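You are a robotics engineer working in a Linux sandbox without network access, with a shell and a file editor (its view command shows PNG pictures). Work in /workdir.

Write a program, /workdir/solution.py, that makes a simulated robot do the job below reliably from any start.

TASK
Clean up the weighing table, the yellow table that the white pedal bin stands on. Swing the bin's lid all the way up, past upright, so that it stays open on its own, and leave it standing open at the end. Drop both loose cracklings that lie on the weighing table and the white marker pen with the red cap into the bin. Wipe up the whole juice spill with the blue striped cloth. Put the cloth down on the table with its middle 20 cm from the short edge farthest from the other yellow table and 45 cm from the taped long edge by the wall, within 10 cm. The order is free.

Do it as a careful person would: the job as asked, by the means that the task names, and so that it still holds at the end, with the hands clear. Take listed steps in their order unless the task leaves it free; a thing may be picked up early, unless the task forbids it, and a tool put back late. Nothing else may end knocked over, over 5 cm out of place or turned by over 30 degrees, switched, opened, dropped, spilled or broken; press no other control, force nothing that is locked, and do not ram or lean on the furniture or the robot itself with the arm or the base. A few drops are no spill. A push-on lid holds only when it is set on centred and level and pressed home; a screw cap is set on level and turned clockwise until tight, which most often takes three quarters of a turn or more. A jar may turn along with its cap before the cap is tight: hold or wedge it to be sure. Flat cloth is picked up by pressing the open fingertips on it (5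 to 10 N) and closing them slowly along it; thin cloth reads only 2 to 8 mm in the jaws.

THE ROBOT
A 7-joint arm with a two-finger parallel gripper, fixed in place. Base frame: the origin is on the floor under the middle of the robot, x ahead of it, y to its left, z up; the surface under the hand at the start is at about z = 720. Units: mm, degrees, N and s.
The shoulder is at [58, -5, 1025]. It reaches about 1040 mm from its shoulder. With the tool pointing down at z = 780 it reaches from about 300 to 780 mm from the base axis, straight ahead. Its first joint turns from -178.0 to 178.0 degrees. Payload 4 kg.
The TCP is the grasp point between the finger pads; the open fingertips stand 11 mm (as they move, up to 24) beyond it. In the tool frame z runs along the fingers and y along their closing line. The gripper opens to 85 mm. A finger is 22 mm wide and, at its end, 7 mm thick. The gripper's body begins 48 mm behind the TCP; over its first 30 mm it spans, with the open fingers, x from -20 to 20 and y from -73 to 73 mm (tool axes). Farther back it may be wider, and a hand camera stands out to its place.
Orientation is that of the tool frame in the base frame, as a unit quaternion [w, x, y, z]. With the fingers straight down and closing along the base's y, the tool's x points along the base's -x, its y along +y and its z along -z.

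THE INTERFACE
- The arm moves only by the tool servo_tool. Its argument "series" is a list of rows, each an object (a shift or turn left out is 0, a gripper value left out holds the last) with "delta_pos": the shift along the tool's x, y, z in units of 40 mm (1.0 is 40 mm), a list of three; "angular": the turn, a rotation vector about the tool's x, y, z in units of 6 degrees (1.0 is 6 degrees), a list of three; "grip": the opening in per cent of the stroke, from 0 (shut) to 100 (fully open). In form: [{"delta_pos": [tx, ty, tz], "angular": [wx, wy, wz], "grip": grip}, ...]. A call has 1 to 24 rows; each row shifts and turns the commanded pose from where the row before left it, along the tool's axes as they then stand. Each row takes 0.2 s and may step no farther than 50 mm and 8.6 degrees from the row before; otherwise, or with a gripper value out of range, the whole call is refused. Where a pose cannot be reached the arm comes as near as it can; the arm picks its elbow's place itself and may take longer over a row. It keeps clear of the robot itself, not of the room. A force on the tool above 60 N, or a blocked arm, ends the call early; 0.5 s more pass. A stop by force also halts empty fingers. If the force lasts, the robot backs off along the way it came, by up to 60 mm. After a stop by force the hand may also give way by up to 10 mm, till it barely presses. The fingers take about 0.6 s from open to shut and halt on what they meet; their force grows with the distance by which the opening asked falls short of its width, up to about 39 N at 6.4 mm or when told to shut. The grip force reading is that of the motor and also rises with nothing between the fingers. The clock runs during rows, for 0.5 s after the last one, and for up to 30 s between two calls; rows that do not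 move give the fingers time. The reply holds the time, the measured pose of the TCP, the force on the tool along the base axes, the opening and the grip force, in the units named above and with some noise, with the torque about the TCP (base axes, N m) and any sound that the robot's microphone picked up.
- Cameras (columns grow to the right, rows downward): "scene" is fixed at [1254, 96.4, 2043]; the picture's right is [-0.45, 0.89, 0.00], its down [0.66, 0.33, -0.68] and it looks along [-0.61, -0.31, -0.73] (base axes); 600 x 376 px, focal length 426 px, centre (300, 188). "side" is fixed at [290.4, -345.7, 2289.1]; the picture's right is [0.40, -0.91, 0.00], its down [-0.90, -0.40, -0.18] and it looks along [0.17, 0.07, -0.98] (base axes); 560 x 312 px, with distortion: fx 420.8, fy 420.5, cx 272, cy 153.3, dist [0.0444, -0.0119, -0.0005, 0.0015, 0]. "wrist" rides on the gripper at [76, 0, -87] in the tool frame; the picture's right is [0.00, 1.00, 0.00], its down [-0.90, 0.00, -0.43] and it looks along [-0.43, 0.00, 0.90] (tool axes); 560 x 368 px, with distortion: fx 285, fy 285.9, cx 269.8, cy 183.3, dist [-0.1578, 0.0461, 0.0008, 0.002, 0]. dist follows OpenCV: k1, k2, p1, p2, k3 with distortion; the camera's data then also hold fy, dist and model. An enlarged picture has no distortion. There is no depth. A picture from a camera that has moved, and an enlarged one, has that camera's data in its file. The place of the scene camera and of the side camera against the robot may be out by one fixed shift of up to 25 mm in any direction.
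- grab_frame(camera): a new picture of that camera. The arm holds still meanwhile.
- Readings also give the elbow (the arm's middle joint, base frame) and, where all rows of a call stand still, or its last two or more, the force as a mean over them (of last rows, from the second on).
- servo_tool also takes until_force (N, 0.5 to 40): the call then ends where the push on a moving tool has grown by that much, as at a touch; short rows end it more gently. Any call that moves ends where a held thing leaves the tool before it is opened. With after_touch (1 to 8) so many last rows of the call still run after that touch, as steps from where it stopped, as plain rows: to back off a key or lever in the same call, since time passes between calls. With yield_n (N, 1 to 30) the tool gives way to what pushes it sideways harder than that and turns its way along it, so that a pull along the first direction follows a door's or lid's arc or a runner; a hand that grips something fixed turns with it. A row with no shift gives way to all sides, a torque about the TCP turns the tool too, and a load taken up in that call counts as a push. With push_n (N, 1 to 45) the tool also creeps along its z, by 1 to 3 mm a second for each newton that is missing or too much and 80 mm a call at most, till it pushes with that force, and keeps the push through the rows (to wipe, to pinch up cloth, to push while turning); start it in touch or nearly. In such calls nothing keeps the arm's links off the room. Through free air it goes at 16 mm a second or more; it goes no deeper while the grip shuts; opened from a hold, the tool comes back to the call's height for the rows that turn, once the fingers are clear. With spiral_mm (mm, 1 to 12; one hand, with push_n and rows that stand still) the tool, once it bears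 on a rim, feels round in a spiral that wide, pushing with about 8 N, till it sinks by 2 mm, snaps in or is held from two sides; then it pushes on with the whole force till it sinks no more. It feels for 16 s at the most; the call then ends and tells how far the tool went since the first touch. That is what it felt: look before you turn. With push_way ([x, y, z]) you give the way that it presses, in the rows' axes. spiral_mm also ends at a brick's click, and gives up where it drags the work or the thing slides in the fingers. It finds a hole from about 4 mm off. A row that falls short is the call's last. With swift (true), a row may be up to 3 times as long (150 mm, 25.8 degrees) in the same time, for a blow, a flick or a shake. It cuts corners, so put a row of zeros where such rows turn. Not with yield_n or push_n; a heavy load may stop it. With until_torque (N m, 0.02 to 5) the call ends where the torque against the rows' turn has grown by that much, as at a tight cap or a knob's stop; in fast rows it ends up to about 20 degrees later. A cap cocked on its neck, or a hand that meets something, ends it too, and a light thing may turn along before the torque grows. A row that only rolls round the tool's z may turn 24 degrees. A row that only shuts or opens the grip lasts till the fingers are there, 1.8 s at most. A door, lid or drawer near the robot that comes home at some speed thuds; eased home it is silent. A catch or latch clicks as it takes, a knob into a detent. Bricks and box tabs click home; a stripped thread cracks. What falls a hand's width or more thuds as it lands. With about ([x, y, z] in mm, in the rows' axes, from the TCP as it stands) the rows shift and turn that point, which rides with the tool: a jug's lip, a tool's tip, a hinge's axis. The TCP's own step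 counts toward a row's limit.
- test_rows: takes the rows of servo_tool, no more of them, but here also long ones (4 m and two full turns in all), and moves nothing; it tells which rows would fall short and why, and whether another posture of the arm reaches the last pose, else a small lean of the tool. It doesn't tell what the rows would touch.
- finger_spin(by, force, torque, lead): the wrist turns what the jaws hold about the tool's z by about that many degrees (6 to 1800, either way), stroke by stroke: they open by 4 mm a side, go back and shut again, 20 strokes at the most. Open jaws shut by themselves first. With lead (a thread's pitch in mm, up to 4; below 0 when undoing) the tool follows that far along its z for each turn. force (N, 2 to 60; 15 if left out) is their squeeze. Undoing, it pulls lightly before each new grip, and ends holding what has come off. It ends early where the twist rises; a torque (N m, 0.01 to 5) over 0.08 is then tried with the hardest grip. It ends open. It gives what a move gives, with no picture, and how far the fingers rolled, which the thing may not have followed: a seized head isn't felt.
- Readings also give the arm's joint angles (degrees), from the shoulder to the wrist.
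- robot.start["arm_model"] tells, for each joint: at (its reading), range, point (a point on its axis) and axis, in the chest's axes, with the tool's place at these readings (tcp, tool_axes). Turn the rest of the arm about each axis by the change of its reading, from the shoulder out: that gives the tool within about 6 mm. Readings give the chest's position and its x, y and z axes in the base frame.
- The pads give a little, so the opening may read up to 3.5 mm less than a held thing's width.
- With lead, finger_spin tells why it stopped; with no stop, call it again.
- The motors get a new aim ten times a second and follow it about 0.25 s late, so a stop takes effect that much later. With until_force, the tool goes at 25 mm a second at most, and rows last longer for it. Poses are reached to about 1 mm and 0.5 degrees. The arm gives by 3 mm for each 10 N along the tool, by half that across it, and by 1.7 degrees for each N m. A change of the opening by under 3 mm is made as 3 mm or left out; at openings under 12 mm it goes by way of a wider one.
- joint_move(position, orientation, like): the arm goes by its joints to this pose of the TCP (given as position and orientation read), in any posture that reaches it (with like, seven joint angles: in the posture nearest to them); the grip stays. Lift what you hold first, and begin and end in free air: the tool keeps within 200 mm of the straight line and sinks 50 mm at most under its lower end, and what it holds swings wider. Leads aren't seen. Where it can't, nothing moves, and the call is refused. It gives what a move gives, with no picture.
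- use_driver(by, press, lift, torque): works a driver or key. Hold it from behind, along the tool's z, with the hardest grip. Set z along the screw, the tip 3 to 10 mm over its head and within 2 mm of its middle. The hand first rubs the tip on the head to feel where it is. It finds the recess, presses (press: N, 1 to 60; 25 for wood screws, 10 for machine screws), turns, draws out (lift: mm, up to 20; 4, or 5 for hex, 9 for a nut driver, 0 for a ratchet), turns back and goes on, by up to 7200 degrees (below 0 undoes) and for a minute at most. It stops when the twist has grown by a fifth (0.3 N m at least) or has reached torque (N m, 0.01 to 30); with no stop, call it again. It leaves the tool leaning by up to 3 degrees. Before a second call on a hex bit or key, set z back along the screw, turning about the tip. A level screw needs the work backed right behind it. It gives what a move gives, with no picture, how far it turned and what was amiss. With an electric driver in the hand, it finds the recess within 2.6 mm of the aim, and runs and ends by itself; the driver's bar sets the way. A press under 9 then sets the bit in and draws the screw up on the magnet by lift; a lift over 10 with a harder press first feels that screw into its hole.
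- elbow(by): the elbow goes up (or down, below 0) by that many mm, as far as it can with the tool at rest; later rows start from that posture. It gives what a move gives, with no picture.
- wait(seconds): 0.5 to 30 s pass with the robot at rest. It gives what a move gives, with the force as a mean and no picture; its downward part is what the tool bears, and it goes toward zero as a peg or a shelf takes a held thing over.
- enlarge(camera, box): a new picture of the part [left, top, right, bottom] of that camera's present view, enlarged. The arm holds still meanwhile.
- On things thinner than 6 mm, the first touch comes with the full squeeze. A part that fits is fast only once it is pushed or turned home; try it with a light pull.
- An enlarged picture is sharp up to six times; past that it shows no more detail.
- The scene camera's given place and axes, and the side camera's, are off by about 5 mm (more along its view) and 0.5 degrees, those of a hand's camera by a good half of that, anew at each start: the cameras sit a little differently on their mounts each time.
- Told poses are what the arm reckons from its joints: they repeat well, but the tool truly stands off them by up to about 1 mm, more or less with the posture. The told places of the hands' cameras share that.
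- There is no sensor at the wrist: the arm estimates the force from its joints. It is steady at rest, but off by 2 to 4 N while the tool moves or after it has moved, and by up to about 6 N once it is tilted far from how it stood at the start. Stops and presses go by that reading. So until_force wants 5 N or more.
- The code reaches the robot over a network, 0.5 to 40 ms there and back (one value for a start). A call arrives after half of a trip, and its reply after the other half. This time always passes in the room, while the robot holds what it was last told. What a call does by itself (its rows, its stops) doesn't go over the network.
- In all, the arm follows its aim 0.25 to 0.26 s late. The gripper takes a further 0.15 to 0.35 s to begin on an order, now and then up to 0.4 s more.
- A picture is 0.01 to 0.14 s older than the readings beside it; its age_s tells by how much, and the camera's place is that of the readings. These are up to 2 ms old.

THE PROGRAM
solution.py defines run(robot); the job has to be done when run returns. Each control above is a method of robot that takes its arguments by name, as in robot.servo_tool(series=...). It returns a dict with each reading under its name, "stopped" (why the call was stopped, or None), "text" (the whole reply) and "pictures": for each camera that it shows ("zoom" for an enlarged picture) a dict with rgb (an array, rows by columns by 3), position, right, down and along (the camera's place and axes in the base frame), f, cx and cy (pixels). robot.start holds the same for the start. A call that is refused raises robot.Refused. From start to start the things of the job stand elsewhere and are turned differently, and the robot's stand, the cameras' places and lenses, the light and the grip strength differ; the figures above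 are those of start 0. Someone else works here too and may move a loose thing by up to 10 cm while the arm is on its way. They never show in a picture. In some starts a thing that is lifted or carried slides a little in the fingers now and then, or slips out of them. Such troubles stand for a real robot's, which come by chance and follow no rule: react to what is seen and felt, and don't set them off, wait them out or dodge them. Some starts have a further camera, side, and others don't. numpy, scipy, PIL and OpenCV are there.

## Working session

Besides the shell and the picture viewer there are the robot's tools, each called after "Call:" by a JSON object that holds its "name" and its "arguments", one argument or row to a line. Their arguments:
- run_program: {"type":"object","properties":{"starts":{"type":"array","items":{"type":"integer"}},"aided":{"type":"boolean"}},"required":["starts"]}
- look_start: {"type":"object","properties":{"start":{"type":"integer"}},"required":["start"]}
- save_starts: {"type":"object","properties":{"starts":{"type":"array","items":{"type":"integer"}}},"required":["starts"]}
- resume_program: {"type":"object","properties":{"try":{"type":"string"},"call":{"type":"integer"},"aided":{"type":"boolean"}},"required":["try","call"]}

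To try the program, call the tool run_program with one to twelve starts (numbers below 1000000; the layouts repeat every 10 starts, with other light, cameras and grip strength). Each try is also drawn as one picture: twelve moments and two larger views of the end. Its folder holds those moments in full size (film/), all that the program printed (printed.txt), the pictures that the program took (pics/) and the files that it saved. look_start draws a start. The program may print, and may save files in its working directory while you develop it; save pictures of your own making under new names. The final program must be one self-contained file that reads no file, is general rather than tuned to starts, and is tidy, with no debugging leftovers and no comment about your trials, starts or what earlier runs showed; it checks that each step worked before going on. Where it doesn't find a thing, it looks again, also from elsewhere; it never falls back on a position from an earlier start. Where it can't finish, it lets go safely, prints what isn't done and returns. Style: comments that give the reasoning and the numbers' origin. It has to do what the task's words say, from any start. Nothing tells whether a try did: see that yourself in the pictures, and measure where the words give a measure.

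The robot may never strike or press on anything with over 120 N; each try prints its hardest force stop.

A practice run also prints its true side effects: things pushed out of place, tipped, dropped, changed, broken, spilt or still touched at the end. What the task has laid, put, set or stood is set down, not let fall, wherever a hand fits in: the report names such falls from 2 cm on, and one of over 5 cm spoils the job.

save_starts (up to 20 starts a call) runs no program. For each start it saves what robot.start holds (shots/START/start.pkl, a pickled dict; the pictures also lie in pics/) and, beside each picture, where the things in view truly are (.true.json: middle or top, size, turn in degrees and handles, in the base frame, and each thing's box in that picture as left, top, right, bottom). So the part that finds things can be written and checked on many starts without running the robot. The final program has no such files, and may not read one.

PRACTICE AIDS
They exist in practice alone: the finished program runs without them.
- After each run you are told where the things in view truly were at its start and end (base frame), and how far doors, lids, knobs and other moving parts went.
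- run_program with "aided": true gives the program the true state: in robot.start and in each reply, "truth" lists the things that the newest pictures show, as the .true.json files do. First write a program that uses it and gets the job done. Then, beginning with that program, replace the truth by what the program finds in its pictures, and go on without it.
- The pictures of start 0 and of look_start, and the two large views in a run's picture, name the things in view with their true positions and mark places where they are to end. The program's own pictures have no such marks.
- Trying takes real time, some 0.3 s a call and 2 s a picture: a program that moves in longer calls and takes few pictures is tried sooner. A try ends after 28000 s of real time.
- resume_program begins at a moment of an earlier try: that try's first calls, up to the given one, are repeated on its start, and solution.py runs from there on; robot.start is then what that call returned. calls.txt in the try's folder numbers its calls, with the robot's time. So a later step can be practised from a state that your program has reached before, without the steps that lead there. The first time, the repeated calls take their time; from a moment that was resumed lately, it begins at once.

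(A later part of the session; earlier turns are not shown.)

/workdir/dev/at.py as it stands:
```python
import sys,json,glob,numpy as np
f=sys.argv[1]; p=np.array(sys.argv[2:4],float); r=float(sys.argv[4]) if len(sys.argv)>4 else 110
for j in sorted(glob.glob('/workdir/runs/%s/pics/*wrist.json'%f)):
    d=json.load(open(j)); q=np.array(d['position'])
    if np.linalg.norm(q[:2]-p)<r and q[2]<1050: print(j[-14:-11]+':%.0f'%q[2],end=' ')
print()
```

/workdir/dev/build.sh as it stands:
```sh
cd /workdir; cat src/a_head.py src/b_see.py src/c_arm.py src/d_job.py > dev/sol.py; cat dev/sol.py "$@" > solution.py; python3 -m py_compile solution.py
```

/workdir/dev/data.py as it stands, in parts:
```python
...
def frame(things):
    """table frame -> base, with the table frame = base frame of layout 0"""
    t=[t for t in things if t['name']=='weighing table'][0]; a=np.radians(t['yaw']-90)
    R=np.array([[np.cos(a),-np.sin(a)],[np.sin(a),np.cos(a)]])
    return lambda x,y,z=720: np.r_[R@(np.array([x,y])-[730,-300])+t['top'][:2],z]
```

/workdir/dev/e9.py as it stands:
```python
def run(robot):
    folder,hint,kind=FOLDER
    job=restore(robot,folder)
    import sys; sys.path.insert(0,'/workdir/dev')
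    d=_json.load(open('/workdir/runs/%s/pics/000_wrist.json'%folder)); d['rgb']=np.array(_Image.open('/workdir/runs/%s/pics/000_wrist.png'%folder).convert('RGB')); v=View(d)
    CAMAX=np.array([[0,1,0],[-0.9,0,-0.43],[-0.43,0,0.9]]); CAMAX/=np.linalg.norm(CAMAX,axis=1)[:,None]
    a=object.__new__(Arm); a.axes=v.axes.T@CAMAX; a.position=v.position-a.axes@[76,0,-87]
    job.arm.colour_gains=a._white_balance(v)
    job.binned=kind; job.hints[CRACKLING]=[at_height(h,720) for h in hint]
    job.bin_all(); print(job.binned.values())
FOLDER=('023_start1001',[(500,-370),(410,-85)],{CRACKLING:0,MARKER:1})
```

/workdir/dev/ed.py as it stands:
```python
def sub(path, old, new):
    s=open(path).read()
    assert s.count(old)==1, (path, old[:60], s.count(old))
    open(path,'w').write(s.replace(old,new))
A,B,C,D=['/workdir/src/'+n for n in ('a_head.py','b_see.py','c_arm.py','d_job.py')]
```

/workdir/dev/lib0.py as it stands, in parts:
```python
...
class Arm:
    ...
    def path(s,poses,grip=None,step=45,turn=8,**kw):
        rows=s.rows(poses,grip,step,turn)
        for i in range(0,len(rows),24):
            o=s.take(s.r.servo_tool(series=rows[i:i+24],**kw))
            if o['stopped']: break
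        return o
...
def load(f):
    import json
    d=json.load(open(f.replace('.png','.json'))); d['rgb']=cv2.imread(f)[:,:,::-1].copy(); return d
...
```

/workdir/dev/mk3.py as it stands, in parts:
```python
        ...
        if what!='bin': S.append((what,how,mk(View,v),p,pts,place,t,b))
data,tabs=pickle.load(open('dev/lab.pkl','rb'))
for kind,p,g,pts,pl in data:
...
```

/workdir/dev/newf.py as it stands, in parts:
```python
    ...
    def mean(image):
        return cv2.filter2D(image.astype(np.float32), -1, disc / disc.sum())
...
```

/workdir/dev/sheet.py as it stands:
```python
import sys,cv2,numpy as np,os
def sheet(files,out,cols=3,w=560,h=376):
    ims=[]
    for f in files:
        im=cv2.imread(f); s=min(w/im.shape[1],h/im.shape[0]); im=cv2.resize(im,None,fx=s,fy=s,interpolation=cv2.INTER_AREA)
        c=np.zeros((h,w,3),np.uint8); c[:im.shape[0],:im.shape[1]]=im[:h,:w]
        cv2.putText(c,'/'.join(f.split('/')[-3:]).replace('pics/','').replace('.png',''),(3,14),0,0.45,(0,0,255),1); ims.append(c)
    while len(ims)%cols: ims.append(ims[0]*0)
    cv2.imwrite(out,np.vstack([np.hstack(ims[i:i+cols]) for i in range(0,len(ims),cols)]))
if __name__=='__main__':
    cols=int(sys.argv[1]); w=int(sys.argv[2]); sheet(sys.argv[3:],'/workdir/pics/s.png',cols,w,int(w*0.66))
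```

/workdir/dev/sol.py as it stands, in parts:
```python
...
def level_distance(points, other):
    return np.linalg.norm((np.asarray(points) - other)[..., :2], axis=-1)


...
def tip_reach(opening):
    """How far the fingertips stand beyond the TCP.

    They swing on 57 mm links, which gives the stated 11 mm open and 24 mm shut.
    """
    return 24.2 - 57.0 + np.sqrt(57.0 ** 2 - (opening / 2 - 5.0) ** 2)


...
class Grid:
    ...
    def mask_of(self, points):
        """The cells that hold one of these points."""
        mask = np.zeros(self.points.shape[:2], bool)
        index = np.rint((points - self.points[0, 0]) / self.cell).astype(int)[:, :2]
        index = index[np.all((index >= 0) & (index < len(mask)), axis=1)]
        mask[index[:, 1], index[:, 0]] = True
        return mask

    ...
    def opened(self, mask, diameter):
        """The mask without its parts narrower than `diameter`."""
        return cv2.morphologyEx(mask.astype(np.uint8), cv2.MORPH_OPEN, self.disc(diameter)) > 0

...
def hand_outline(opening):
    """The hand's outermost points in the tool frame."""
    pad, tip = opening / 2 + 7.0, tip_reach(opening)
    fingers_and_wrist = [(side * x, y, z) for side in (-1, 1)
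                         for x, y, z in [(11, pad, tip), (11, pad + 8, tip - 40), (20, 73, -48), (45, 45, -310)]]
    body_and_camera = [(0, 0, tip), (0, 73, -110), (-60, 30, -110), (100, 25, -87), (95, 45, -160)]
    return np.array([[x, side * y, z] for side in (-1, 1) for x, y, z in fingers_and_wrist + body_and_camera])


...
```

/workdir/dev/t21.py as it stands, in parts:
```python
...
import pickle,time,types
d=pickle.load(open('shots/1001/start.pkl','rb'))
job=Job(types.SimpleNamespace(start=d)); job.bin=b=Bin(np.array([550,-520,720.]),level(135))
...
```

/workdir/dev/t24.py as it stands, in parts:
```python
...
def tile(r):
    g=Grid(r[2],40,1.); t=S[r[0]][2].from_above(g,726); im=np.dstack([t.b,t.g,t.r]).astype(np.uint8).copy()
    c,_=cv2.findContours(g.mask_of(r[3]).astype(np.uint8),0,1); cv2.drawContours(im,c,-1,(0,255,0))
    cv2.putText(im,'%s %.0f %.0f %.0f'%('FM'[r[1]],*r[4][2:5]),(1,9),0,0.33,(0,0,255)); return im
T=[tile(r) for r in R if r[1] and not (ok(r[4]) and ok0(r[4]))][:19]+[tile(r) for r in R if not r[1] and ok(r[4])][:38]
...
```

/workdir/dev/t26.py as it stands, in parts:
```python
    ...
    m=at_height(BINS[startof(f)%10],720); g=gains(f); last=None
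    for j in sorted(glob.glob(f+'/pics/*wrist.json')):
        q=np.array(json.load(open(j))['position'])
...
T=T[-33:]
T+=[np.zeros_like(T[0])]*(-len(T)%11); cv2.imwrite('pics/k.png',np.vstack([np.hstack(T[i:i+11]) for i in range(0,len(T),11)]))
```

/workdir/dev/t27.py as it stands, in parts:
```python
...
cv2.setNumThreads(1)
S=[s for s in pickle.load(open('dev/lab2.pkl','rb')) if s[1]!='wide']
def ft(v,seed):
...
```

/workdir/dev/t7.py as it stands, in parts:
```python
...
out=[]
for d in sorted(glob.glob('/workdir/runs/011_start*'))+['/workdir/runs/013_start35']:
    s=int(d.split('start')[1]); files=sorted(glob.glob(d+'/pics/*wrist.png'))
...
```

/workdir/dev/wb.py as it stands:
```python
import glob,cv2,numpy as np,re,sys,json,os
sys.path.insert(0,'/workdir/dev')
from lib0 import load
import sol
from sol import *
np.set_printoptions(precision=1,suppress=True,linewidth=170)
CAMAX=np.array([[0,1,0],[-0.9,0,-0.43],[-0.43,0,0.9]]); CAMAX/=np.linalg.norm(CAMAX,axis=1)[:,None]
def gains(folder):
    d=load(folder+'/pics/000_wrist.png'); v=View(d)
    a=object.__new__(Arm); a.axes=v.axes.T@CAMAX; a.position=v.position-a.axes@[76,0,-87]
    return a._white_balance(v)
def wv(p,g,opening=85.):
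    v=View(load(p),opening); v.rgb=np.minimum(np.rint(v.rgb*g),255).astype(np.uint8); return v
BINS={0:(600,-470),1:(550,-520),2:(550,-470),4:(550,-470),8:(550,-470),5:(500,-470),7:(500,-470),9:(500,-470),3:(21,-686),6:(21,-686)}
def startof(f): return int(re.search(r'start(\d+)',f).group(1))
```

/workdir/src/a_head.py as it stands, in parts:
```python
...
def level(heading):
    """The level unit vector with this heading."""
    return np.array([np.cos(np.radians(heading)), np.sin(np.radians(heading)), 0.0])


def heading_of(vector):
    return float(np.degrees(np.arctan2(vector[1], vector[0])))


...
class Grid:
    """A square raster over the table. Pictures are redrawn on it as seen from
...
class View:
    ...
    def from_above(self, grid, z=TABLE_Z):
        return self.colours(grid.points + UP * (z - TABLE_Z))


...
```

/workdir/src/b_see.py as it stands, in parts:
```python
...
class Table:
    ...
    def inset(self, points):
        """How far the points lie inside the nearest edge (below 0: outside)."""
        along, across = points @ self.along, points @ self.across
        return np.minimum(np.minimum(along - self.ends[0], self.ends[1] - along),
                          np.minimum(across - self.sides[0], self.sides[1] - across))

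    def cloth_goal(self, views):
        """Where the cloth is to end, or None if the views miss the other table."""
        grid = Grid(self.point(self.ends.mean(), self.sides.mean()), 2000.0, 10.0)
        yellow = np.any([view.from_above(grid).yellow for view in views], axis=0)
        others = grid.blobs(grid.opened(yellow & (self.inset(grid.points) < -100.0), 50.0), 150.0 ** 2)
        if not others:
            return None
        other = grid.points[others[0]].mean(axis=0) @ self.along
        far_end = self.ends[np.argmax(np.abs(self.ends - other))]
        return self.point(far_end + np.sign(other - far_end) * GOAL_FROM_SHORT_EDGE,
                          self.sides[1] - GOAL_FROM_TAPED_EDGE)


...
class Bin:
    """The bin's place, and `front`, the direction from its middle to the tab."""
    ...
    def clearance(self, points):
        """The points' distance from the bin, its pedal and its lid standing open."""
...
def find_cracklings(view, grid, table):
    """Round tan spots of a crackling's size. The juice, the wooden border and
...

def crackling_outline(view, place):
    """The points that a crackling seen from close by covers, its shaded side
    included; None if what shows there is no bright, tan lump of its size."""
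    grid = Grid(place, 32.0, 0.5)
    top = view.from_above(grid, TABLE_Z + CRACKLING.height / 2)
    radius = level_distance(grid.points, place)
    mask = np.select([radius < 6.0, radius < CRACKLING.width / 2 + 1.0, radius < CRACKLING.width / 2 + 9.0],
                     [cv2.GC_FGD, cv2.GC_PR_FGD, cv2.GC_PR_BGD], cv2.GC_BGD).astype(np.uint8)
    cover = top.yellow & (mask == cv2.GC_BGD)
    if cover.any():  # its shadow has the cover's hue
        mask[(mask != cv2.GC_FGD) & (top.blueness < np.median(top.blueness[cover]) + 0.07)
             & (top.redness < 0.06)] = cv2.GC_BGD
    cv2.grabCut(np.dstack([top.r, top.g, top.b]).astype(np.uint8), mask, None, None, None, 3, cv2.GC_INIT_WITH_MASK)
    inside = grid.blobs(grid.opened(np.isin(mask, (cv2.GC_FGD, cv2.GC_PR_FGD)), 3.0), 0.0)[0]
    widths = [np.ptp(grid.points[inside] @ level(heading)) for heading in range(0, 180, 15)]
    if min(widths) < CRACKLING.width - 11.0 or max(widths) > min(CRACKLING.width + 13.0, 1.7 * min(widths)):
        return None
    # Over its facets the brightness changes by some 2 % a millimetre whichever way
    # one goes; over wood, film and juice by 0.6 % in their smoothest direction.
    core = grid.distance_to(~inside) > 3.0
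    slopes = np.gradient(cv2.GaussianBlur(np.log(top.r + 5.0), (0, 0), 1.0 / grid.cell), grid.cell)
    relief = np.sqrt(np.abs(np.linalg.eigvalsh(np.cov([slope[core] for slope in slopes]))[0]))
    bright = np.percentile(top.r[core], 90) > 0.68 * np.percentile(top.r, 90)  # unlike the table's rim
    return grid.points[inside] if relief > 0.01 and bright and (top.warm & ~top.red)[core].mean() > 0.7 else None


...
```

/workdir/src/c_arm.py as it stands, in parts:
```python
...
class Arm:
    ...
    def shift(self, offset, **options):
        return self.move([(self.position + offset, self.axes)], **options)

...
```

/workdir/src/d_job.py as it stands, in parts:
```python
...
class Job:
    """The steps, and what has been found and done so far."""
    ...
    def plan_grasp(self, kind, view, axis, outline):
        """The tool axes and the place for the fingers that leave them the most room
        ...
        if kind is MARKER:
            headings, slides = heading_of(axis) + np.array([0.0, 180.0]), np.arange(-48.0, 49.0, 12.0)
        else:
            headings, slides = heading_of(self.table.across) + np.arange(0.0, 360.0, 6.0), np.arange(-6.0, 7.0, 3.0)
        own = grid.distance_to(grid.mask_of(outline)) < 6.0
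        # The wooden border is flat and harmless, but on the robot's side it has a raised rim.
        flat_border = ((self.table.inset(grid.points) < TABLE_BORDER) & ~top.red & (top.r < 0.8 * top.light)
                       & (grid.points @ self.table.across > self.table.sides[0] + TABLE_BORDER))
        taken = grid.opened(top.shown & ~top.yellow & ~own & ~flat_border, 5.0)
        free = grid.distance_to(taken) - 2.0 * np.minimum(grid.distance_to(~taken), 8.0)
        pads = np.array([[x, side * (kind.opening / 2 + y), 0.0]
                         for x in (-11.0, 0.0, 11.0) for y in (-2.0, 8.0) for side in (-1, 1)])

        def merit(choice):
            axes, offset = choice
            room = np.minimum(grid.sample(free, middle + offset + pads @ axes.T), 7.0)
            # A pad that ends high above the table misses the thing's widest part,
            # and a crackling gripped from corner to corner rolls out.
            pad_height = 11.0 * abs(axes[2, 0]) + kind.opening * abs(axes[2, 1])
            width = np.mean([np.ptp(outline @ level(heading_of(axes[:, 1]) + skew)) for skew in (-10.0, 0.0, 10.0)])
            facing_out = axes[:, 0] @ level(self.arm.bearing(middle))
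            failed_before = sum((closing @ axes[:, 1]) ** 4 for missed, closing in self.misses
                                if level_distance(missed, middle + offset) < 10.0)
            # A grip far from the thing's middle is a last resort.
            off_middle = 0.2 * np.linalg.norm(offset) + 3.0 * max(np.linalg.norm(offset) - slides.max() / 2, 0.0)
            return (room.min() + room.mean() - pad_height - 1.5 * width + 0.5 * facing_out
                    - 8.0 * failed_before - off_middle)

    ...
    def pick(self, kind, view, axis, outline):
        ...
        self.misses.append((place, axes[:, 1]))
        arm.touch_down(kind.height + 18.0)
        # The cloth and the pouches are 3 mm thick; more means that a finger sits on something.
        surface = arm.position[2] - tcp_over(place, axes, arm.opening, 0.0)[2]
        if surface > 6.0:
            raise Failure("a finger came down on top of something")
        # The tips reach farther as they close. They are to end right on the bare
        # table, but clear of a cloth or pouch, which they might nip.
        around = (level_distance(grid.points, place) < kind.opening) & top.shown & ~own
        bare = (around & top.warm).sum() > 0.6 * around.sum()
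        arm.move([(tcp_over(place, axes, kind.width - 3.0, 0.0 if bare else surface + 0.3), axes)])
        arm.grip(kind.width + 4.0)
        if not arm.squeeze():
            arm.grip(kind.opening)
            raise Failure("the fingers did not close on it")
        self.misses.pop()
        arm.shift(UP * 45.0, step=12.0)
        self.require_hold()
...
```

```bash
cd /workdir; grep "DROP\|plan_grasp\|touch_down\|squeeze\|pick(" runs/027_start1018/trace.txt | cut -c1-200 | sed 's/crackling,View,None,//' | sed -n '6,12p;27,58p'; python3 dev/at.py 027_start1018 550 -330 100
```

```text
DROP rim [ 577.1 -314.  1156.1] [('pork c', [470.0, 224.0, 727.0]), ('pork c', [555.0, -319.0, 726.0]), ('marker', [390.0, 170.0, 729.0])]
  92.9 plan_grasp(pts2173[ 556.  -318.9  720. ]) -> (h60,[ 557.5 -316.3  720. ]) | tips [ 580.1 -310.1  886.6] w 85.1 q [-31  51 -20  60  34  78  66] F 0
 101.5 touch_down(31.0) -> None | tips [ 557.7 -316.5  725. ] w 50.4 q [-27  61 -15  71  43  61  54] F 0
 117.8 squeeze() -> False | tips [ 558.8 -315.3  726.2] w 4.5 q [-26  61 -15  71  42  62  54] F 0
 120.1 pick(pts2173[ 556.  -318.9  720. ]) -> EXC the fingers did not close on it | tips [ 559.4 -314.1  729.4] w 50.4 q [-26  61 -15  71  42  62  54] F 0
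 125.7 plan_grasp(marker,View,[-1.  0.  0.],pts6000[388. 169. 720.]) -> (h-0,[388. 169. 720.]) | tips [392.9 171.5 884.2] w 85.1 q [  8  23 -26 112  13  48 -13] F 0
 130.9 touch_down(36.0) -> None | tips [387.7 168.9 720.4] w 39.7 q [ 20  40 -10 121  18  20 -44] F 0
 223.9 plan_grasp(marker,View,[-1.   0.1  0. ],pts6000[403.2 -28.4 720. ]) -> (h-4,[403.2 -28.4 720. ]) | tips [402.4 -27.3 883.8] w 84.8 q [-12  17  -9 118   4  44  -4] F 0
 229.7 touch_down(36.0) -> None | tips [404.6 -28.7 720.6] w 40.3 q [ -7  38  -4 126   9  16  -8] F 0
 236.2 squeeze() -> True | tips [402.6 -28.8 720.2] w 16.3 q [ -8  38  -4 126   9  15  -7] F 19
 237.6 squeeze() -> True | tips [402.2 -29.4 764.7] w 16.3 q [-10  31  -6 125   7  24  -6] F 19
 237.6 pick(marker,View,[-1.   0.1  0. ],pts6000[403.2 -28.4 720. ]) -> None | tips [402.2 -29.4 764.7] w 16.3 q [-10  31  -6 125   7  24  -6] F 19
 240.5 squeeze() -> True | tips [ 598.1 -208.3  769. ] w 16.3 q [-23  51  -2  76   2  54  -1] F 18
 244.6 squeeze() -> True | tips [ 595.3 -209.6 1151.1] w 16.3 q [-22  34  -1  37   1 102   0] F 18
 247.5 squeeze() -> True | tips [ 552.7 -471.3 1153.8] w 16.3 q [-43  35   4  38  -3  83   2] F 19
 260.3 plan_grasp(pts2551[ 579.4 -337.9  720. ]) -> (h-108,[ 580.3 -335.   720. ]) | tips [ 582.9 -324.3  889.4] w 85.1 q [-19  49 -10  73  50  69  46] F 0
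 274.4 touch_down(31.0) -> None | tips [ 580.6 -334.5  728. ] w 50.4 q [   9   74   43   71    6   50 -103] F 0
 287.3 squeeze() -> False | tips [ 584.  -330.8  732. ] w 1.3 q [  10   73   43   70    6   52 -103] F 0
 290.6 pick(pts2551[ 579.4 -337.9  720. ]) -> EXC the fingers did not close on it | tips [ 585.1 -327.7  734.5] w 49.9 q [  10   73   43   70    6   52 -103] F 0
 307.8 plan_grasp(pts2414[ 580.2 -339.2  720. ]) -> (h78,[ 580.9 -336.2  720. ]) | tips [ 582.7 -328.4  887.8] w 84.8 q [-18  50 -13  74  56  71  40] F 0
 317.9 touch_down(31.0) -> None | tips [ 581.2 -336.5  726.8] w 49.9 q [-23  63 -16  76  62  60  52] F 0
 327.0 squeeze() -> True | tips [ 582.2 -335.8  730.1] w 20.0 q [-22  62 -16  76  62  61  52] F 18
 327.9 pick(pts2414[ 580.2 -339.2  720. ]) -> EXC stopped in row 3: the held thing left the tool; the commanded pose is now the measured one | tips [ 581.3 -336.   752.7] w 13.6 q 
 344.7 plan_grasp(pts2423[ 581.1 -346.6  720. ]) -> (h-100,[ 582.4 -340.8  720. ]) | tips [ 583.9 -326.8  888.9] w 84.8 q [-19  51 -16  74  60  74  38] F 0
 357.8 touch_down(31.0) -> None | tips [ 583.2 -340.3  730.2] w 49.9 q [   2   74   17   70   50   61 -132] F 0
 366.1 squeeze() -> True | tips [ 581.8 -339.5  730.7] w 22.1 q [   3   74   17   70   50   62 -132] F 14
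 366.9 pick(pts2423[ 581.1 -346.6  720. ]) -> EXC stopped in row 3: the held thing left the tool; the commanded pose is now the measured one | tips [ 581.6 -340.7  754.7] w 16.8 q 
 386.3 plan_grasp(pts2225[467.7 223.6 720. ]) -> (h42,[467.7 223.6 720. ]) | tips [469.8 223.3 885.8] w 84.8 q [  6  35 -34  95  23  57 -20] F 0
 391.5 touch_down(31.0) -> None | tips [468.5 223.  720.5] w 49.9 q [ 11  50 -28 102  36  37 -18] F 1
 398.3 squeeze() -> True | tips [467.8 224.3 720.5] w 25.3 q [ 11  50 -28 102  36  38 -18] F 14
 399.6 squeeze() -> True | tips [467.5 223.9 764.7] w 25.3 q [  8  45 -31 101  33  43 -15] F 14
 399.6 pick(pts2225[467.7 223.6 720. ]) -> None | tips [467.5 223.9 764.7] w 25.3 q [  8  45 -31 101  33  43 -15] F 14
 404.5 squeeze() -> True | tips [ 595.8 -210.8  769.8] w 25.3 q [-31  52 -18  76  18  55 -12] F 14
 408.6 squeeze() -> True | tips [ 597.4 -209.  1151.2] w 25.3 q [-28  36 -22  35  15 103  -6] F 14
 411.6 squeeze() -> True | tips [ 550.9 -472.4 1154.5] w 25.3 q [-50  36 -18  38  13  83  -5] F 14
 426.5 plan_grasp(pts1511[ 577.5 -340.2  720. ]) -> (h-102,[ 578.1 -337.3  720. ]) | tips [ 579.9 -326.1  888.4] w 85.1 q [-25  54 -29  76  71  81  31] F 0
 441.2 touch_down(31.0) -> None | tips [ 577.8 -337.4  727.9] w 49.9 q [  -1   65   20   78   38   47 -120] F 0
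 449.1 squeeze() -> True | tips [ 578.  -336.9  728.3] w 22.1 q [  -2   65   19   77   37   48 -119] F 15
 450.1 pick(pts1511[ 577.5 -340.2  720. ]) -> EXC stopped in row 3: the held thing left the tool; the commanded pose is now the measured one | tips [ 577.5 -336.8  749.6] w 16.3 q 
137:1009 185:878 231:870 280:878 299:875 314:1005 333:1008 336:880 350:1009 353:877 372:1007 379:1008 385:1007 389:1007 471:1009 475:873 491:1006 494:873 508:1008 512:870 527:1006 530:870 546:1008 549:870 565:1005 568:871 584:1006 588:879 607:1009 610:871 629:1008 635:992 642:1002 668:1003 
```

```bash
cd /workdir && python3 dev/at.py 027_start1018 550 -330 160 | cut -c1-200; P=runs/027_start1018/pics; python3 dev/sheet.py 3 500 $P/137_wrist.png $P/185_wrist.png $P/231_wrist.png; grep "measure_bin\|calibrate" runs/027_start1018/trace.txt | cut -c1-200; awk '$2>85 && $2<102' runs/027_start1018/calls.txt | tr '\n' ';';  awk '$2>250 && $2<275' runs/027_start1018/calls.txt | tr '\n' ';'
```

```text
067:955 071:813 112:949 116:819 137:1009 142:816 180:922 185:878 207:912 210:789 228:909 231:870 248:895 276:904 280:878 295:902 299:875 314:1005 317:816 333:1008 336:880 350:1009 353:877 372:1007 379
  32.4 calibrate() -> None | tips [403.4 -28.5 863.8] w 85.1 q [-52  39 -70 119  45  55  43] [ 3.  -0.1  0. ]
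  41.3 measure_bin() -> None | tips [ 417.8 -340.9 1265.7] w 85.1 q [-42  -3   1  81   1  62   0] [ 550.4 -471.5  720. ] 135.0
48 85.6 s servo_tool;49 86.9 s servo_tool;50 88.4 s servo_tool;51 89.9 s wait;52 89.9 s grab_frame;53 92.9 s servo_tool;54 92.9 s grab_frame;55 97.9 s servo_tool;56 99.2 s servo_tool;57 99.2 s grab_frame;58 101.5 s servo_tool;143 251.1 s servo_tool;144 252.2 s servo_tool;145 252.2 s grab_frame;146 253.0 s servo_tool;147 253.0 s grab_frame;148 258.4 s servo_tool;149 260.3 s servo_tool;150 260.3 s grab_frame;151 269.1 s servo_tool;152 270.8 s servo_tool;153 272.1 s servo_tool;154 272.1 s grab_frame;155 274.4 s servo_tool;
```

View /workdir/pics/s.png

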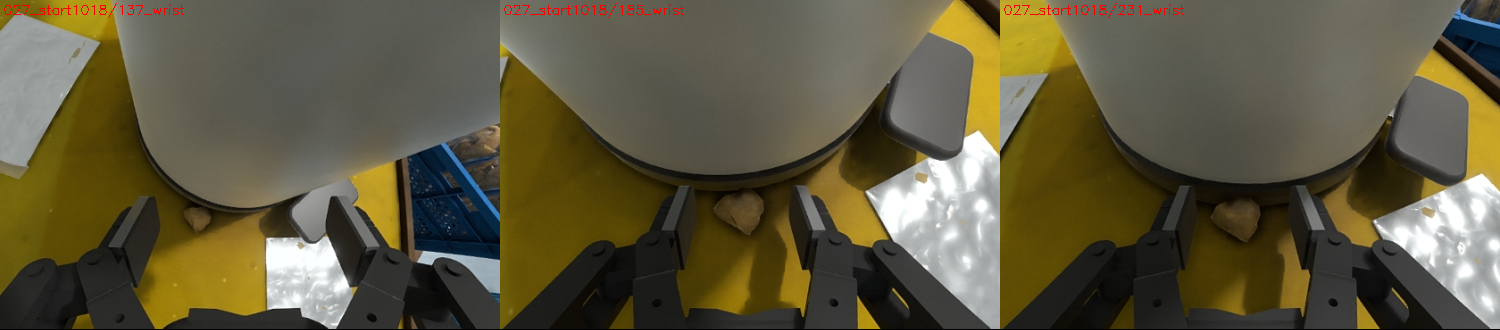

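```bash
cd /workdir && python3 - <<'E'
exec(open('dev/ed.py').read())
sub(C,'''    """The hand's outermost points in the tool frame."""
    pad, tip = opening / 2 + 7.0, tip_reach(opening)
    fingers_and_wrist = [(side * x, y, z) for side in (-1, 1)
                         for x, y, z in [(11, pad, tip), (11, pad + 8, tip - 40), (20, 73, -48), (45, 45, -310)]]
''','''    """The hand's outermost points in the tool frame. The fingertips may come
    6 mm closer to things than the rest, so they count that much smaller."""
    pad, tip = opening / 2 + 7.0, tip_reach(opening)
    fingers_and_wrist = [(side * x, y, z) for side in (-1, 1)
                         for x, y, z in [(5, pad - 6, tip), (11, pad + 8, tip - 40), (20, 73, -48), (45, 45, -310)]]
''')
sub(D,'''            # A pad that ends high above the table misses the thing's widest part,
            # and a crackling gripped from corner to corner rolls out.
            pad_height = 11.0 * abs(axes[2, 0]) + kind.opening * abs(axes[2, 1])
''','''            # A leaning pad that ends high above the table misses the thing's widest
            # part, and a crackling gripped from corner to corner rolls out.
            pad_height = (11.0 * abs(axes[2, 0]) - offset @ axes[:, 0] * axes[2, 0] + kind.opening * abs(axes[2, 1]))
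''')
sub(D,'''room.mean() - pad_height - 1.5''','''room.mean() - 6.0 * pad_height - 1.5''')
sub(D,'''        taken = grid.opened(top.shown & ~top.yellow & ~own & ~flat_border, 5.0)
''','''        by_bin = self.bin.clearance(grid.points) < 15.0  # kept clear of by its measured shape
        taken = grid.opened(top.shown & ~top.yellow & ~own & ~flat_border & ~by_bin, 5.0)
''')
sub(D,'''        around = (level_distance(grid.points, place) < kind.opening) & top.shown & ~own
''','''        around = ((level_distance(grid.points, place) < kind.opening / 2 + 7.0) & top.shown & ~own
                  & (self.bin.clearance(grid.points) > 15.0))
''')
s=open(D).read().replace('''pad_height = (11.0 * abs(axes[2, 0]) - offset @ axes[:, 0] * axes[2, 0] + kind.opening * abs(axes[2, 1]))''','''pad_height = 11.0 * abs(axes[2, 0]) - offset @ axes[:, 0] * axes[2, 0] + kind.opening * abs(axes[2, 1])''')
open(D,'w').write(s)
E
sed -n '/    def pick/,/def require_hold/p' src/d_job.py
sed -i '$d' dev/e9.py; echo "FOLDER=('027_start1018',[(580,-330)],{CRACKLING:1,MARKER:1})" >> dev/e9.py; sh dev/build.sh dev/trace.py dev/state.py dev/e9.py
```

```text
    def pick(self, kind, view, axis, outline):
        arm = self.arm
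        axes, place = self.plan_grasp(kind, view, axis, outline)
        self.hints[kind].insert(0, place)
        self.travel((tcp_over(place, axes, 0.0, 70.0), axes))
        arm.move([(tcp_over(place, axes, kind.opening, kind.height + 8.0), axes)], step=15.0, opening=kind.opening)
        # A last look, in case someone has moved it meanwhile.
        grid = Grid(place, 80.0, 1.0)
        top = arm.look().from_above(grid, TABLE_Z + kind.height / 2)
        own = grid.mask_of(outline) & top.shown
        if (own & top.yellow).sum() > 0.6 * own.sum():
            raise Failure("it is no longer where it was seen")
        self.misses.append((place, axes[:, 1]))
        arm.touch_down(kind.height + 18.0)
        # The cloth and the pouches are 3 mm thick; more means that a finger sits on something.
        surface = arm.position[2] - tcp_over(place, axes, arm.opening, 0.0)[2]
        if surface > 6.0:
            raise Failure("a finger came down on top of something")
        # The tips reach farther as they close. They are to end right on the bare
        # table, but clear of a cloth or pouch, which they might nip.
        around = ((level_distance(grid.points, place) < kind.opening / 2 + 7.0) & top.shown & ~own
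                  & (self.bin.clearance(grid.points) > 15.0))
        bare = (around & top.warm).sum() > 0.6 * around.sum()
        arm.move([(tcp_over(place, axes, kind.width - 3.0, 0.0 if bare else surface + 0.3), axes)])
        arm.grip(kind.width + 4.0)
        if not arm.squeeze():
            arm.grip(kind.opening)
            raise Failure("the fingers did not close on it")
        self.misses.pop()
        arm.shift(UP * 45.0, step=12.0)
        self.require_hold()

    def require_hold(self):
```

Call:
{"name": "resume_program", "arguments": {
  "try": "027_start1018",
  "call": 145
}}

```text
start 1018: the program ran to its end; ended at 789 s after 270 calls; force stops 0; side effects: none; picture: runs/028_start1018/film.png
truly, at the start (base frame, mm): pedal bin lid middle [549.0, -469.0, 1083.0], turned to -0.0 degrees (shut 0.0, open 94.0); pork crackling middle [470.0, 224.0, 727.0], turned -79.0 degrees; pedal bin middle [550.0, -470.0, 892.0], turned -135.0 degrees; pork crackling middle [416.0, 81.0, 726.0], turned -70.0 degrees; marker pen middle [390.0, 170.0, 729.0], turned -180.0 degrees; dish cloth middle [649.0, -49.0, 721.0], its own corners [[825.0, -185.0, 721.0], [785.0, 116.0, 721.0], [483.0, 81.0, 721.0], [523.0, -219.0, 721.0]], 100% lying open; weighing table top [680.0, -300.0, 720.0], turned 90.0 degrees
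truly, at the end (base frame, mm): pedal bin lid middle [654.0, -576.0, 1194.0], turned to 94.0 degrees (shut 0.0, open 94.0); pork crackling middle [470.0, 224.0, 727.0], turned -79.0 degrees; pedal bin middle [549.0, -472.0, 892.0], turned -135.0 degrees; pork crackling middle [574.0, -569.0, 749.0], turned -88.0 degrees; marker pen middle [556.0, -476.0, 753.0], turned 136.0 degrees; dish cloth middle [649.0, -49.0, 721.0], its own corners [[825.0, -185.0, 721.0], [785.0, 116.0, 721.0], [483.0, 81.0, 721.0], [523.0, -219.0, 721.0]], 100% lying open; weighing table top [680.0, -300.0, 720.0], turned 90.0 degrees; pouch bundle middle [429.0, -675.0, 820.0], turned 115.0 degrees; pouch bundle middle [417.0, -681.0, 820.0], turned 115.0 degrees; pedal middle [443.0, -366.0, 759.0], turned to -0.0 degrees (shut 0.0, open 6.0); pouch bundle middle [404.0, -687.0, 820.0], turned 115.0 degrees; pouch bundle middle [392.0, -693.0, 820.0], turned 115.0 degrees
truly, parts that move: pedal bin lid turns from 0 (shut) to 94 (open) degrees: -0 at the start, -0 to 94 on the way, 94 at the end; pedal turns from 0 (shut) to 6 (open) degrees: -0 at the start, -0 to -0 on the way, -0 at the end
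crackling: stopped in row 3: the held thing left the tool; the commanded pose is now the measured one
crackling: the fingers did not close on it
crackling: stopped in row 3: the held thing left the tool; the commanded pose is now the measured one
crackling: stopped in row 3: the held thing left the tool; the commanded pose is now the measured one
crackling: stopped in row 3: the held thing left the tool; the commanded pose is now the measured one
crackling: stopped in row 3: the held thing left the tool; the commanded pose is now the measured one
crackling: the fingers did not close on it
crackling: stopped in row 3: the held thing left the tool; the commanded pose is now the measured one
crackling: stopped in row 3: the held thing left the tool; the commanded pose is now the measured one
crackling: stopped in row 3: the held thing left the tool; the commanded pose is now the measured one
crackling: stopped in row 3: the held thing left the tool; the commanded pose is now the measured one
crackling: stopped in row 3: the held thing left the tool; the commanded pose is now the measured one
crackling: stopped in row 3: the held thing left the tool; the commanded pose is now the measured one
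dict_values([2, 1])
```

```bash
cd /workdir && grep "plan_grasp\|touch_down\|squeeze" runs/028_start1018/trace.txt | sed 's/crackling,View,None,//' | cut -c1-170 | sed -n '1,15p;40,43p'
```

```text
 261.0 plan_grasp(pts2422[ 579.1 -336.4  720. ]) -> (h78,[ 579.1 -336.4  720. ]) | tips [ 583.3 -324.2  887.6] w 85.1 q [-25  53 -11  56  32  80  67] F 0
 274.5 touch_down(31.0) -> None | tips [ 580.1 -335.3  724.5] w 50.4 q [-27  59 -10  75  41  50  72] F 1
 282.7 squeeze() -> True | tips [ 580.4 -337.1  728.4] w 22.7 q [-27  58 -10  75  41  50  72] F 18
 300.4 plan_grasp(pts2555[ 581.2 -338.5  720. ]) -> (h78,[ 581.2 -338.5  720. ]) | tips [ 581.7 -330.4  888.5] w 85.1 q [-20  48 -10  73  48  68  47] F 0
 309.1 touch_down(31.0) -> None | tips [ 581.2 -339.3  724.9] w 50.4 q [-29  60 -16  74  49  54  67] F 0
 325.1 squeeze() -> False | tips [ 585.9 -337.1  732.5] w 5.6 q [-29  59 -16  75  49  54  67] F 0
 344.2 plan_grasp(pts2363[ 582.7 -339.3  720. ]) -> (h78,[ 583.3 -336.4  720. ]) | tips [ 583.7 -330.4  888.7] w 85.1 q [-22  50 -16  72  54  72  44] F 0
 352.8 touch_down(31.0) -> None | tips [ 583.6 -336.2  724.5] w 50.4 q [-33  61 -23  73  53  57  66] F 0
 363.2 squeeze() -> True | tips [ 584.  -336.4  728.6] w 20.0 q [-32  60 -23  74  54  57  65] F 17
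 381.1 plan_grasp(pts2531[ 585.1 -341.4  720. ]) -> (h72,[ 586.  -338.6  720. ]) | tips [ 585.3 -330.3  886.9] w 84.8 q [-29  50 -24  69  52  73  50] F 0
 390.1 touch_down(31.0) -> None | tips [ 586.5 -338.   724.7] w 49.9 q [-32  64 -25  69  54  62  61] F 0
 399.1 squeeze() -> True | tips [ 586.2 -338.8  727. ] w 22.4 q [-32  63 -25  69  54  62  60] F 16
 416.8 plan_grasp(pts2519[ 586.2 -341.8  720. ]) -> (h78,[ 586.8 -338.9  720. ]) | tips [ 589.  -332.3  888.9] w 84.8 q [-28  52 -26  68  54  76  49] F 0
 426.3 touch_down(31.0) -> None | tips [ 587.  -338.6  725. ] w 49.9 q [-34  63 -28  73  59  60  62] F 1
 434.3 squeeze() -> True | tips [ 587.8 -339.   728.6] w 21.6 q [-34  62 -28  73  60  60  61] F 10
 752.9 plan_grasp(pts2382[ 596.1 -345.9  720. ]) -> (h72,[ 597. -343.  720.]) | tips [ 604.5 -341.1  887.7] w 84.8 q [-25  58 -15  46  38  86  67] F 0
 762.2 touch_down(31.0) -> None | tips [ 598.  -342.1  724.9] w 49.9 q [-27  63 -14  66  44  59  66] F 0
 770.6 squeeze() -> True | tips [ 596.9 -343.4  725.1] w 23.7 q [-27  63 -14  66  44  59  66] F 19
 772.0 squeeze() -> True | tips [ 595.7 -343.8  769.5] w 22.7 q [-28  59 -15  66  43  63  69] F 16
```

```bash
cd /workdir && python3 - <<'E'
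exec(open('dev/ed.py').read())
sub(D,'''        self.misses.pop()
''','''        self.misses.pop()
        if self.bin.clearance(place) < 45.0:
            # Leaning pads get a poor hold. Drawn out along the table first, it can
            # be taken with an upright hand if it drops.
            arm.shift(level(heading_of(place - self.bin.middle)) * 45.0, step=7.0)
''')
E
cat src_bak1/a_head.py src_bak1/b_see.py src_bak1/c_arm.py src_bak1/d_job.py > dev/solold.py; sh dev/build.sh dev/trace.py dev/state.py dev/e9.py
cat > dev/t28.py <<'E'
from wb import *
import pickle,types,solold
d=pickle.load(open('shots/1001/start.pkl','rb'))
S=[s for s in pickle.load(open('dev/lab2.pkl','rb')) if s[0]=='close']
T=[];seen=set()
for what,how,v,p,pts,pl,t,b in S:
    key=tuple(np.rint(pl[:2]/10)); 
    o=crackling_outline(v,pl)
    if o is None: print('no outline',pl); continue
    if key in seen: continue
    seen.add(key); res=[]
    for m in (solold,sol):
        j=m.Job(types.SimpleNamespace(start=d)); j.table=t; j.bin=m.Bin(b.middle,b.front)
        res.append(j.plan_grasp(m.CRACKLING,v,None,o))
    g=Grid(pl,55,1.); tp=v.from_above(g); im=np.dstack([tp.b,tp.g,tp.r]).astype(np.uint8).copy()
    for k,((ax,place),col) in enumerate(zip(res,((255,0,0),(0,255,0)))):
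        for side in (-1,1):
            q=place+np.array([[-11,25*side,0],[11,25*side,0],[11,32*side,0],[-11,32*side,0]])@ax.T
            cv2.polylines(im,[np.rint(q[:,:2]-g.points[0,0,:2]).astype(np.int32)],True,col)
        cv2.putText(im,'%.0f %.0f'%tuple(np.degrees(np.arcsin(ax[2,:2]))),(1,9+10*k),0,0.35,col)
    T.append(im)
T+=[np.zeros_like(T[0])]*(-len(T)%12); cv2.imwrite('pics/k.png',np.vstack([np.hstack(T[i:i+12]) for i in range(0,len(T),12)]))
E
python3 dev/t28.py
```

```text
no outline [470. 224. 720.]
```

View /workdir/pics/k.png

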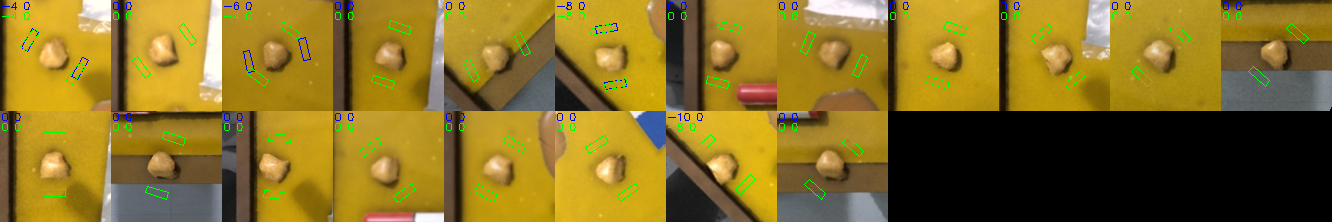

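Call:
{"name": "resume_program", "arguments": {
  "try": "027_start1018",
  "call": 145
}}

```text
start 1018: the program ran to its end; ended at 335 s after 43 calls; force stops 0; side effects: none; picture: runs/029_start1018/film.png
truly, at the start (base frame, mm): pedal bin lid middle [549.0, -469.0, 1083.0], turned to -0.0 degrees (shut 0.0, open 94.0); pork crackling middle [470.0, 224.0, 727.0], turned -79.0 degrees; pedal bin middle [550.0, -470.0, 892.0], turned -135.0 degrees; pork crackling middle [416.0, 81.0, 726.0], turned -70.0 degrees; marker pen middle [390.0, 170.0, 729.0], turned -180.0 degrees; dish cloth middle [649.0, -49.0, 721.0], its own corners [[825.0, -185.0, 721.0], [785.0, 116.0, 721.0], [483.0, 81.0, 721.0], [523.0, -219.0, 721.0]], 100% lying open; weighing table top [680.0, -300.0, 720.0], turned 90.0 degrees
truly, at the end (base frame, mm): pedal bin lid middle [655.0, -575.0, 1194.0], turned to 94.0 degrees (shut 0.0, open 94.0); pork crackling middle [470.0, 224.0, 727.0], turned -79.0 degrees; pedal bin middle [550.0, -470.0, 892.0], turned -135.0 degrees; pork crackling middle [528.0, -372.0, 749.0], turned 34.0 degrees; marker pen middle [556.0, -475.0, 753.0], turned 136.0 degrees; dish cloth middle [649.0, -49.0, 721.0], its own corners [[825.0, -185.0, 721.0], [785.0, 116.0, 721.0], [483.0, 81.0, 721.0], [523.0, -219.0, 721.0]], 100% lying open; weighing table top [680.0, -300.0, 720.0], turned 90.0 degrees; pouch bundle middle [429.0, -675.0, 820.0], turned 115.0 degrees; pouch bundle middle [417.0, -681.0, 820.0], turned 115.0 degrees; pedal middle [444.0, -364.0, 759.0], turned to -0.0 degrees (shut 0.0, open 6.0); pouch bundle middle [404.0, -687.0, 820.0], turned 115.0 degrees; pouch bundle middle [392.0, -693.0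, 820.0], turned 115.0 degrees
truly, parts that move: pedal bin lid turns from 0 (shut) to 94 (open) degrees: -0 at the start, -0 to 94 on the way, 94 at the end; pedal turns from 0 (shut) to 6 (open) degrees: -0 at the start, -0 to -0 on the way, -0 at the end
crackling: stopped in row 7: the held thing left the tool; the commanded pose is now the measured one
dict_values([2, 1])
```

```bash
cd /workdir && cat > dev/t29.py <<'E'
from wb import *
import pickle,inspect
from multiprocessing import Pool
cv2.setNumThreads(1)
data,tabs=pickle.load(open('dev/lab.pkl','rb'))
TR={}
for kind,p,g,pts,pl in data:
    if kind=='close': TR[startof(p)%10]=pts
src=inspect.getsource(crackling_outline).replace('        return None\n','        return grid.points[inside],"w %.0f %.0f"%(min(widths),max(widths))\n')
src=src[:src.rindex('    return')]+'    return grid.points[inside],"%.1f %d %.1f"%(100*relief,bright,(top.warm & ~top.red)[core].mean())\n'
exec(src.replace('def crackling_outline','def dbg'))
J=[]
for f in sorted(glob.glob('runs/0[012]*')):
    L=startof(f)%10
    if not os.path.exists(f+'/pics/000_wrist.json') or f<'runs/011': continue
    for pl in TR[L]:
        if tabs[L].inset(pl)>45: continue
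        for j in sorted(glob.glob(f+'/pics/*wrist.json')):
            q=np.array(json.load(open(j))['position']); tip=q-level(heading_of(q-[58,-5,0]))*70
            if 965<q[2]<1000 and level_distance(tip,pl)<30: J.append((f,j[:-5]+'.png',pl,L)); break
def one(a):
    f,p,pl,L=a; v=wv(p,gains(f)); ss=[s for s in find_cracklings(v,Grid(pl,210,1.),tabs[L]) if level_distance(s.place,pl)<28]
    seed=ss[0].place if ss else pl; ok=crackling_outline(v,seed) is not None
    o,txt=dbg(v,seed); g=Grid(pl,35,1.); t=v.from_above(g,726); im=np.dstack([t.b,t.g,t.r]).astype(np.uint8).copy()
    c,_=cv2.findContours(g.mask_of(o).astype(np.uint8),0,1); cv2.drawContours(im,c,-1,(0,255,0) if ok else (0,0,255))
    cv2.putText(im,('' if ss else 'M ')+txt,(1,9),0,0.33,(255,255,255)); return im
T=Pool(2).map(one,J)
T+=[np.zeros_like(T[0])]*(-len(T)%18); cv2.imwrite('pics/k.png',np.vstack([np.hstack(T[i:i+18]) for i in range(0,len(T),18)]))
E
python3 dev/t29.py
```

```text
(no output)
```

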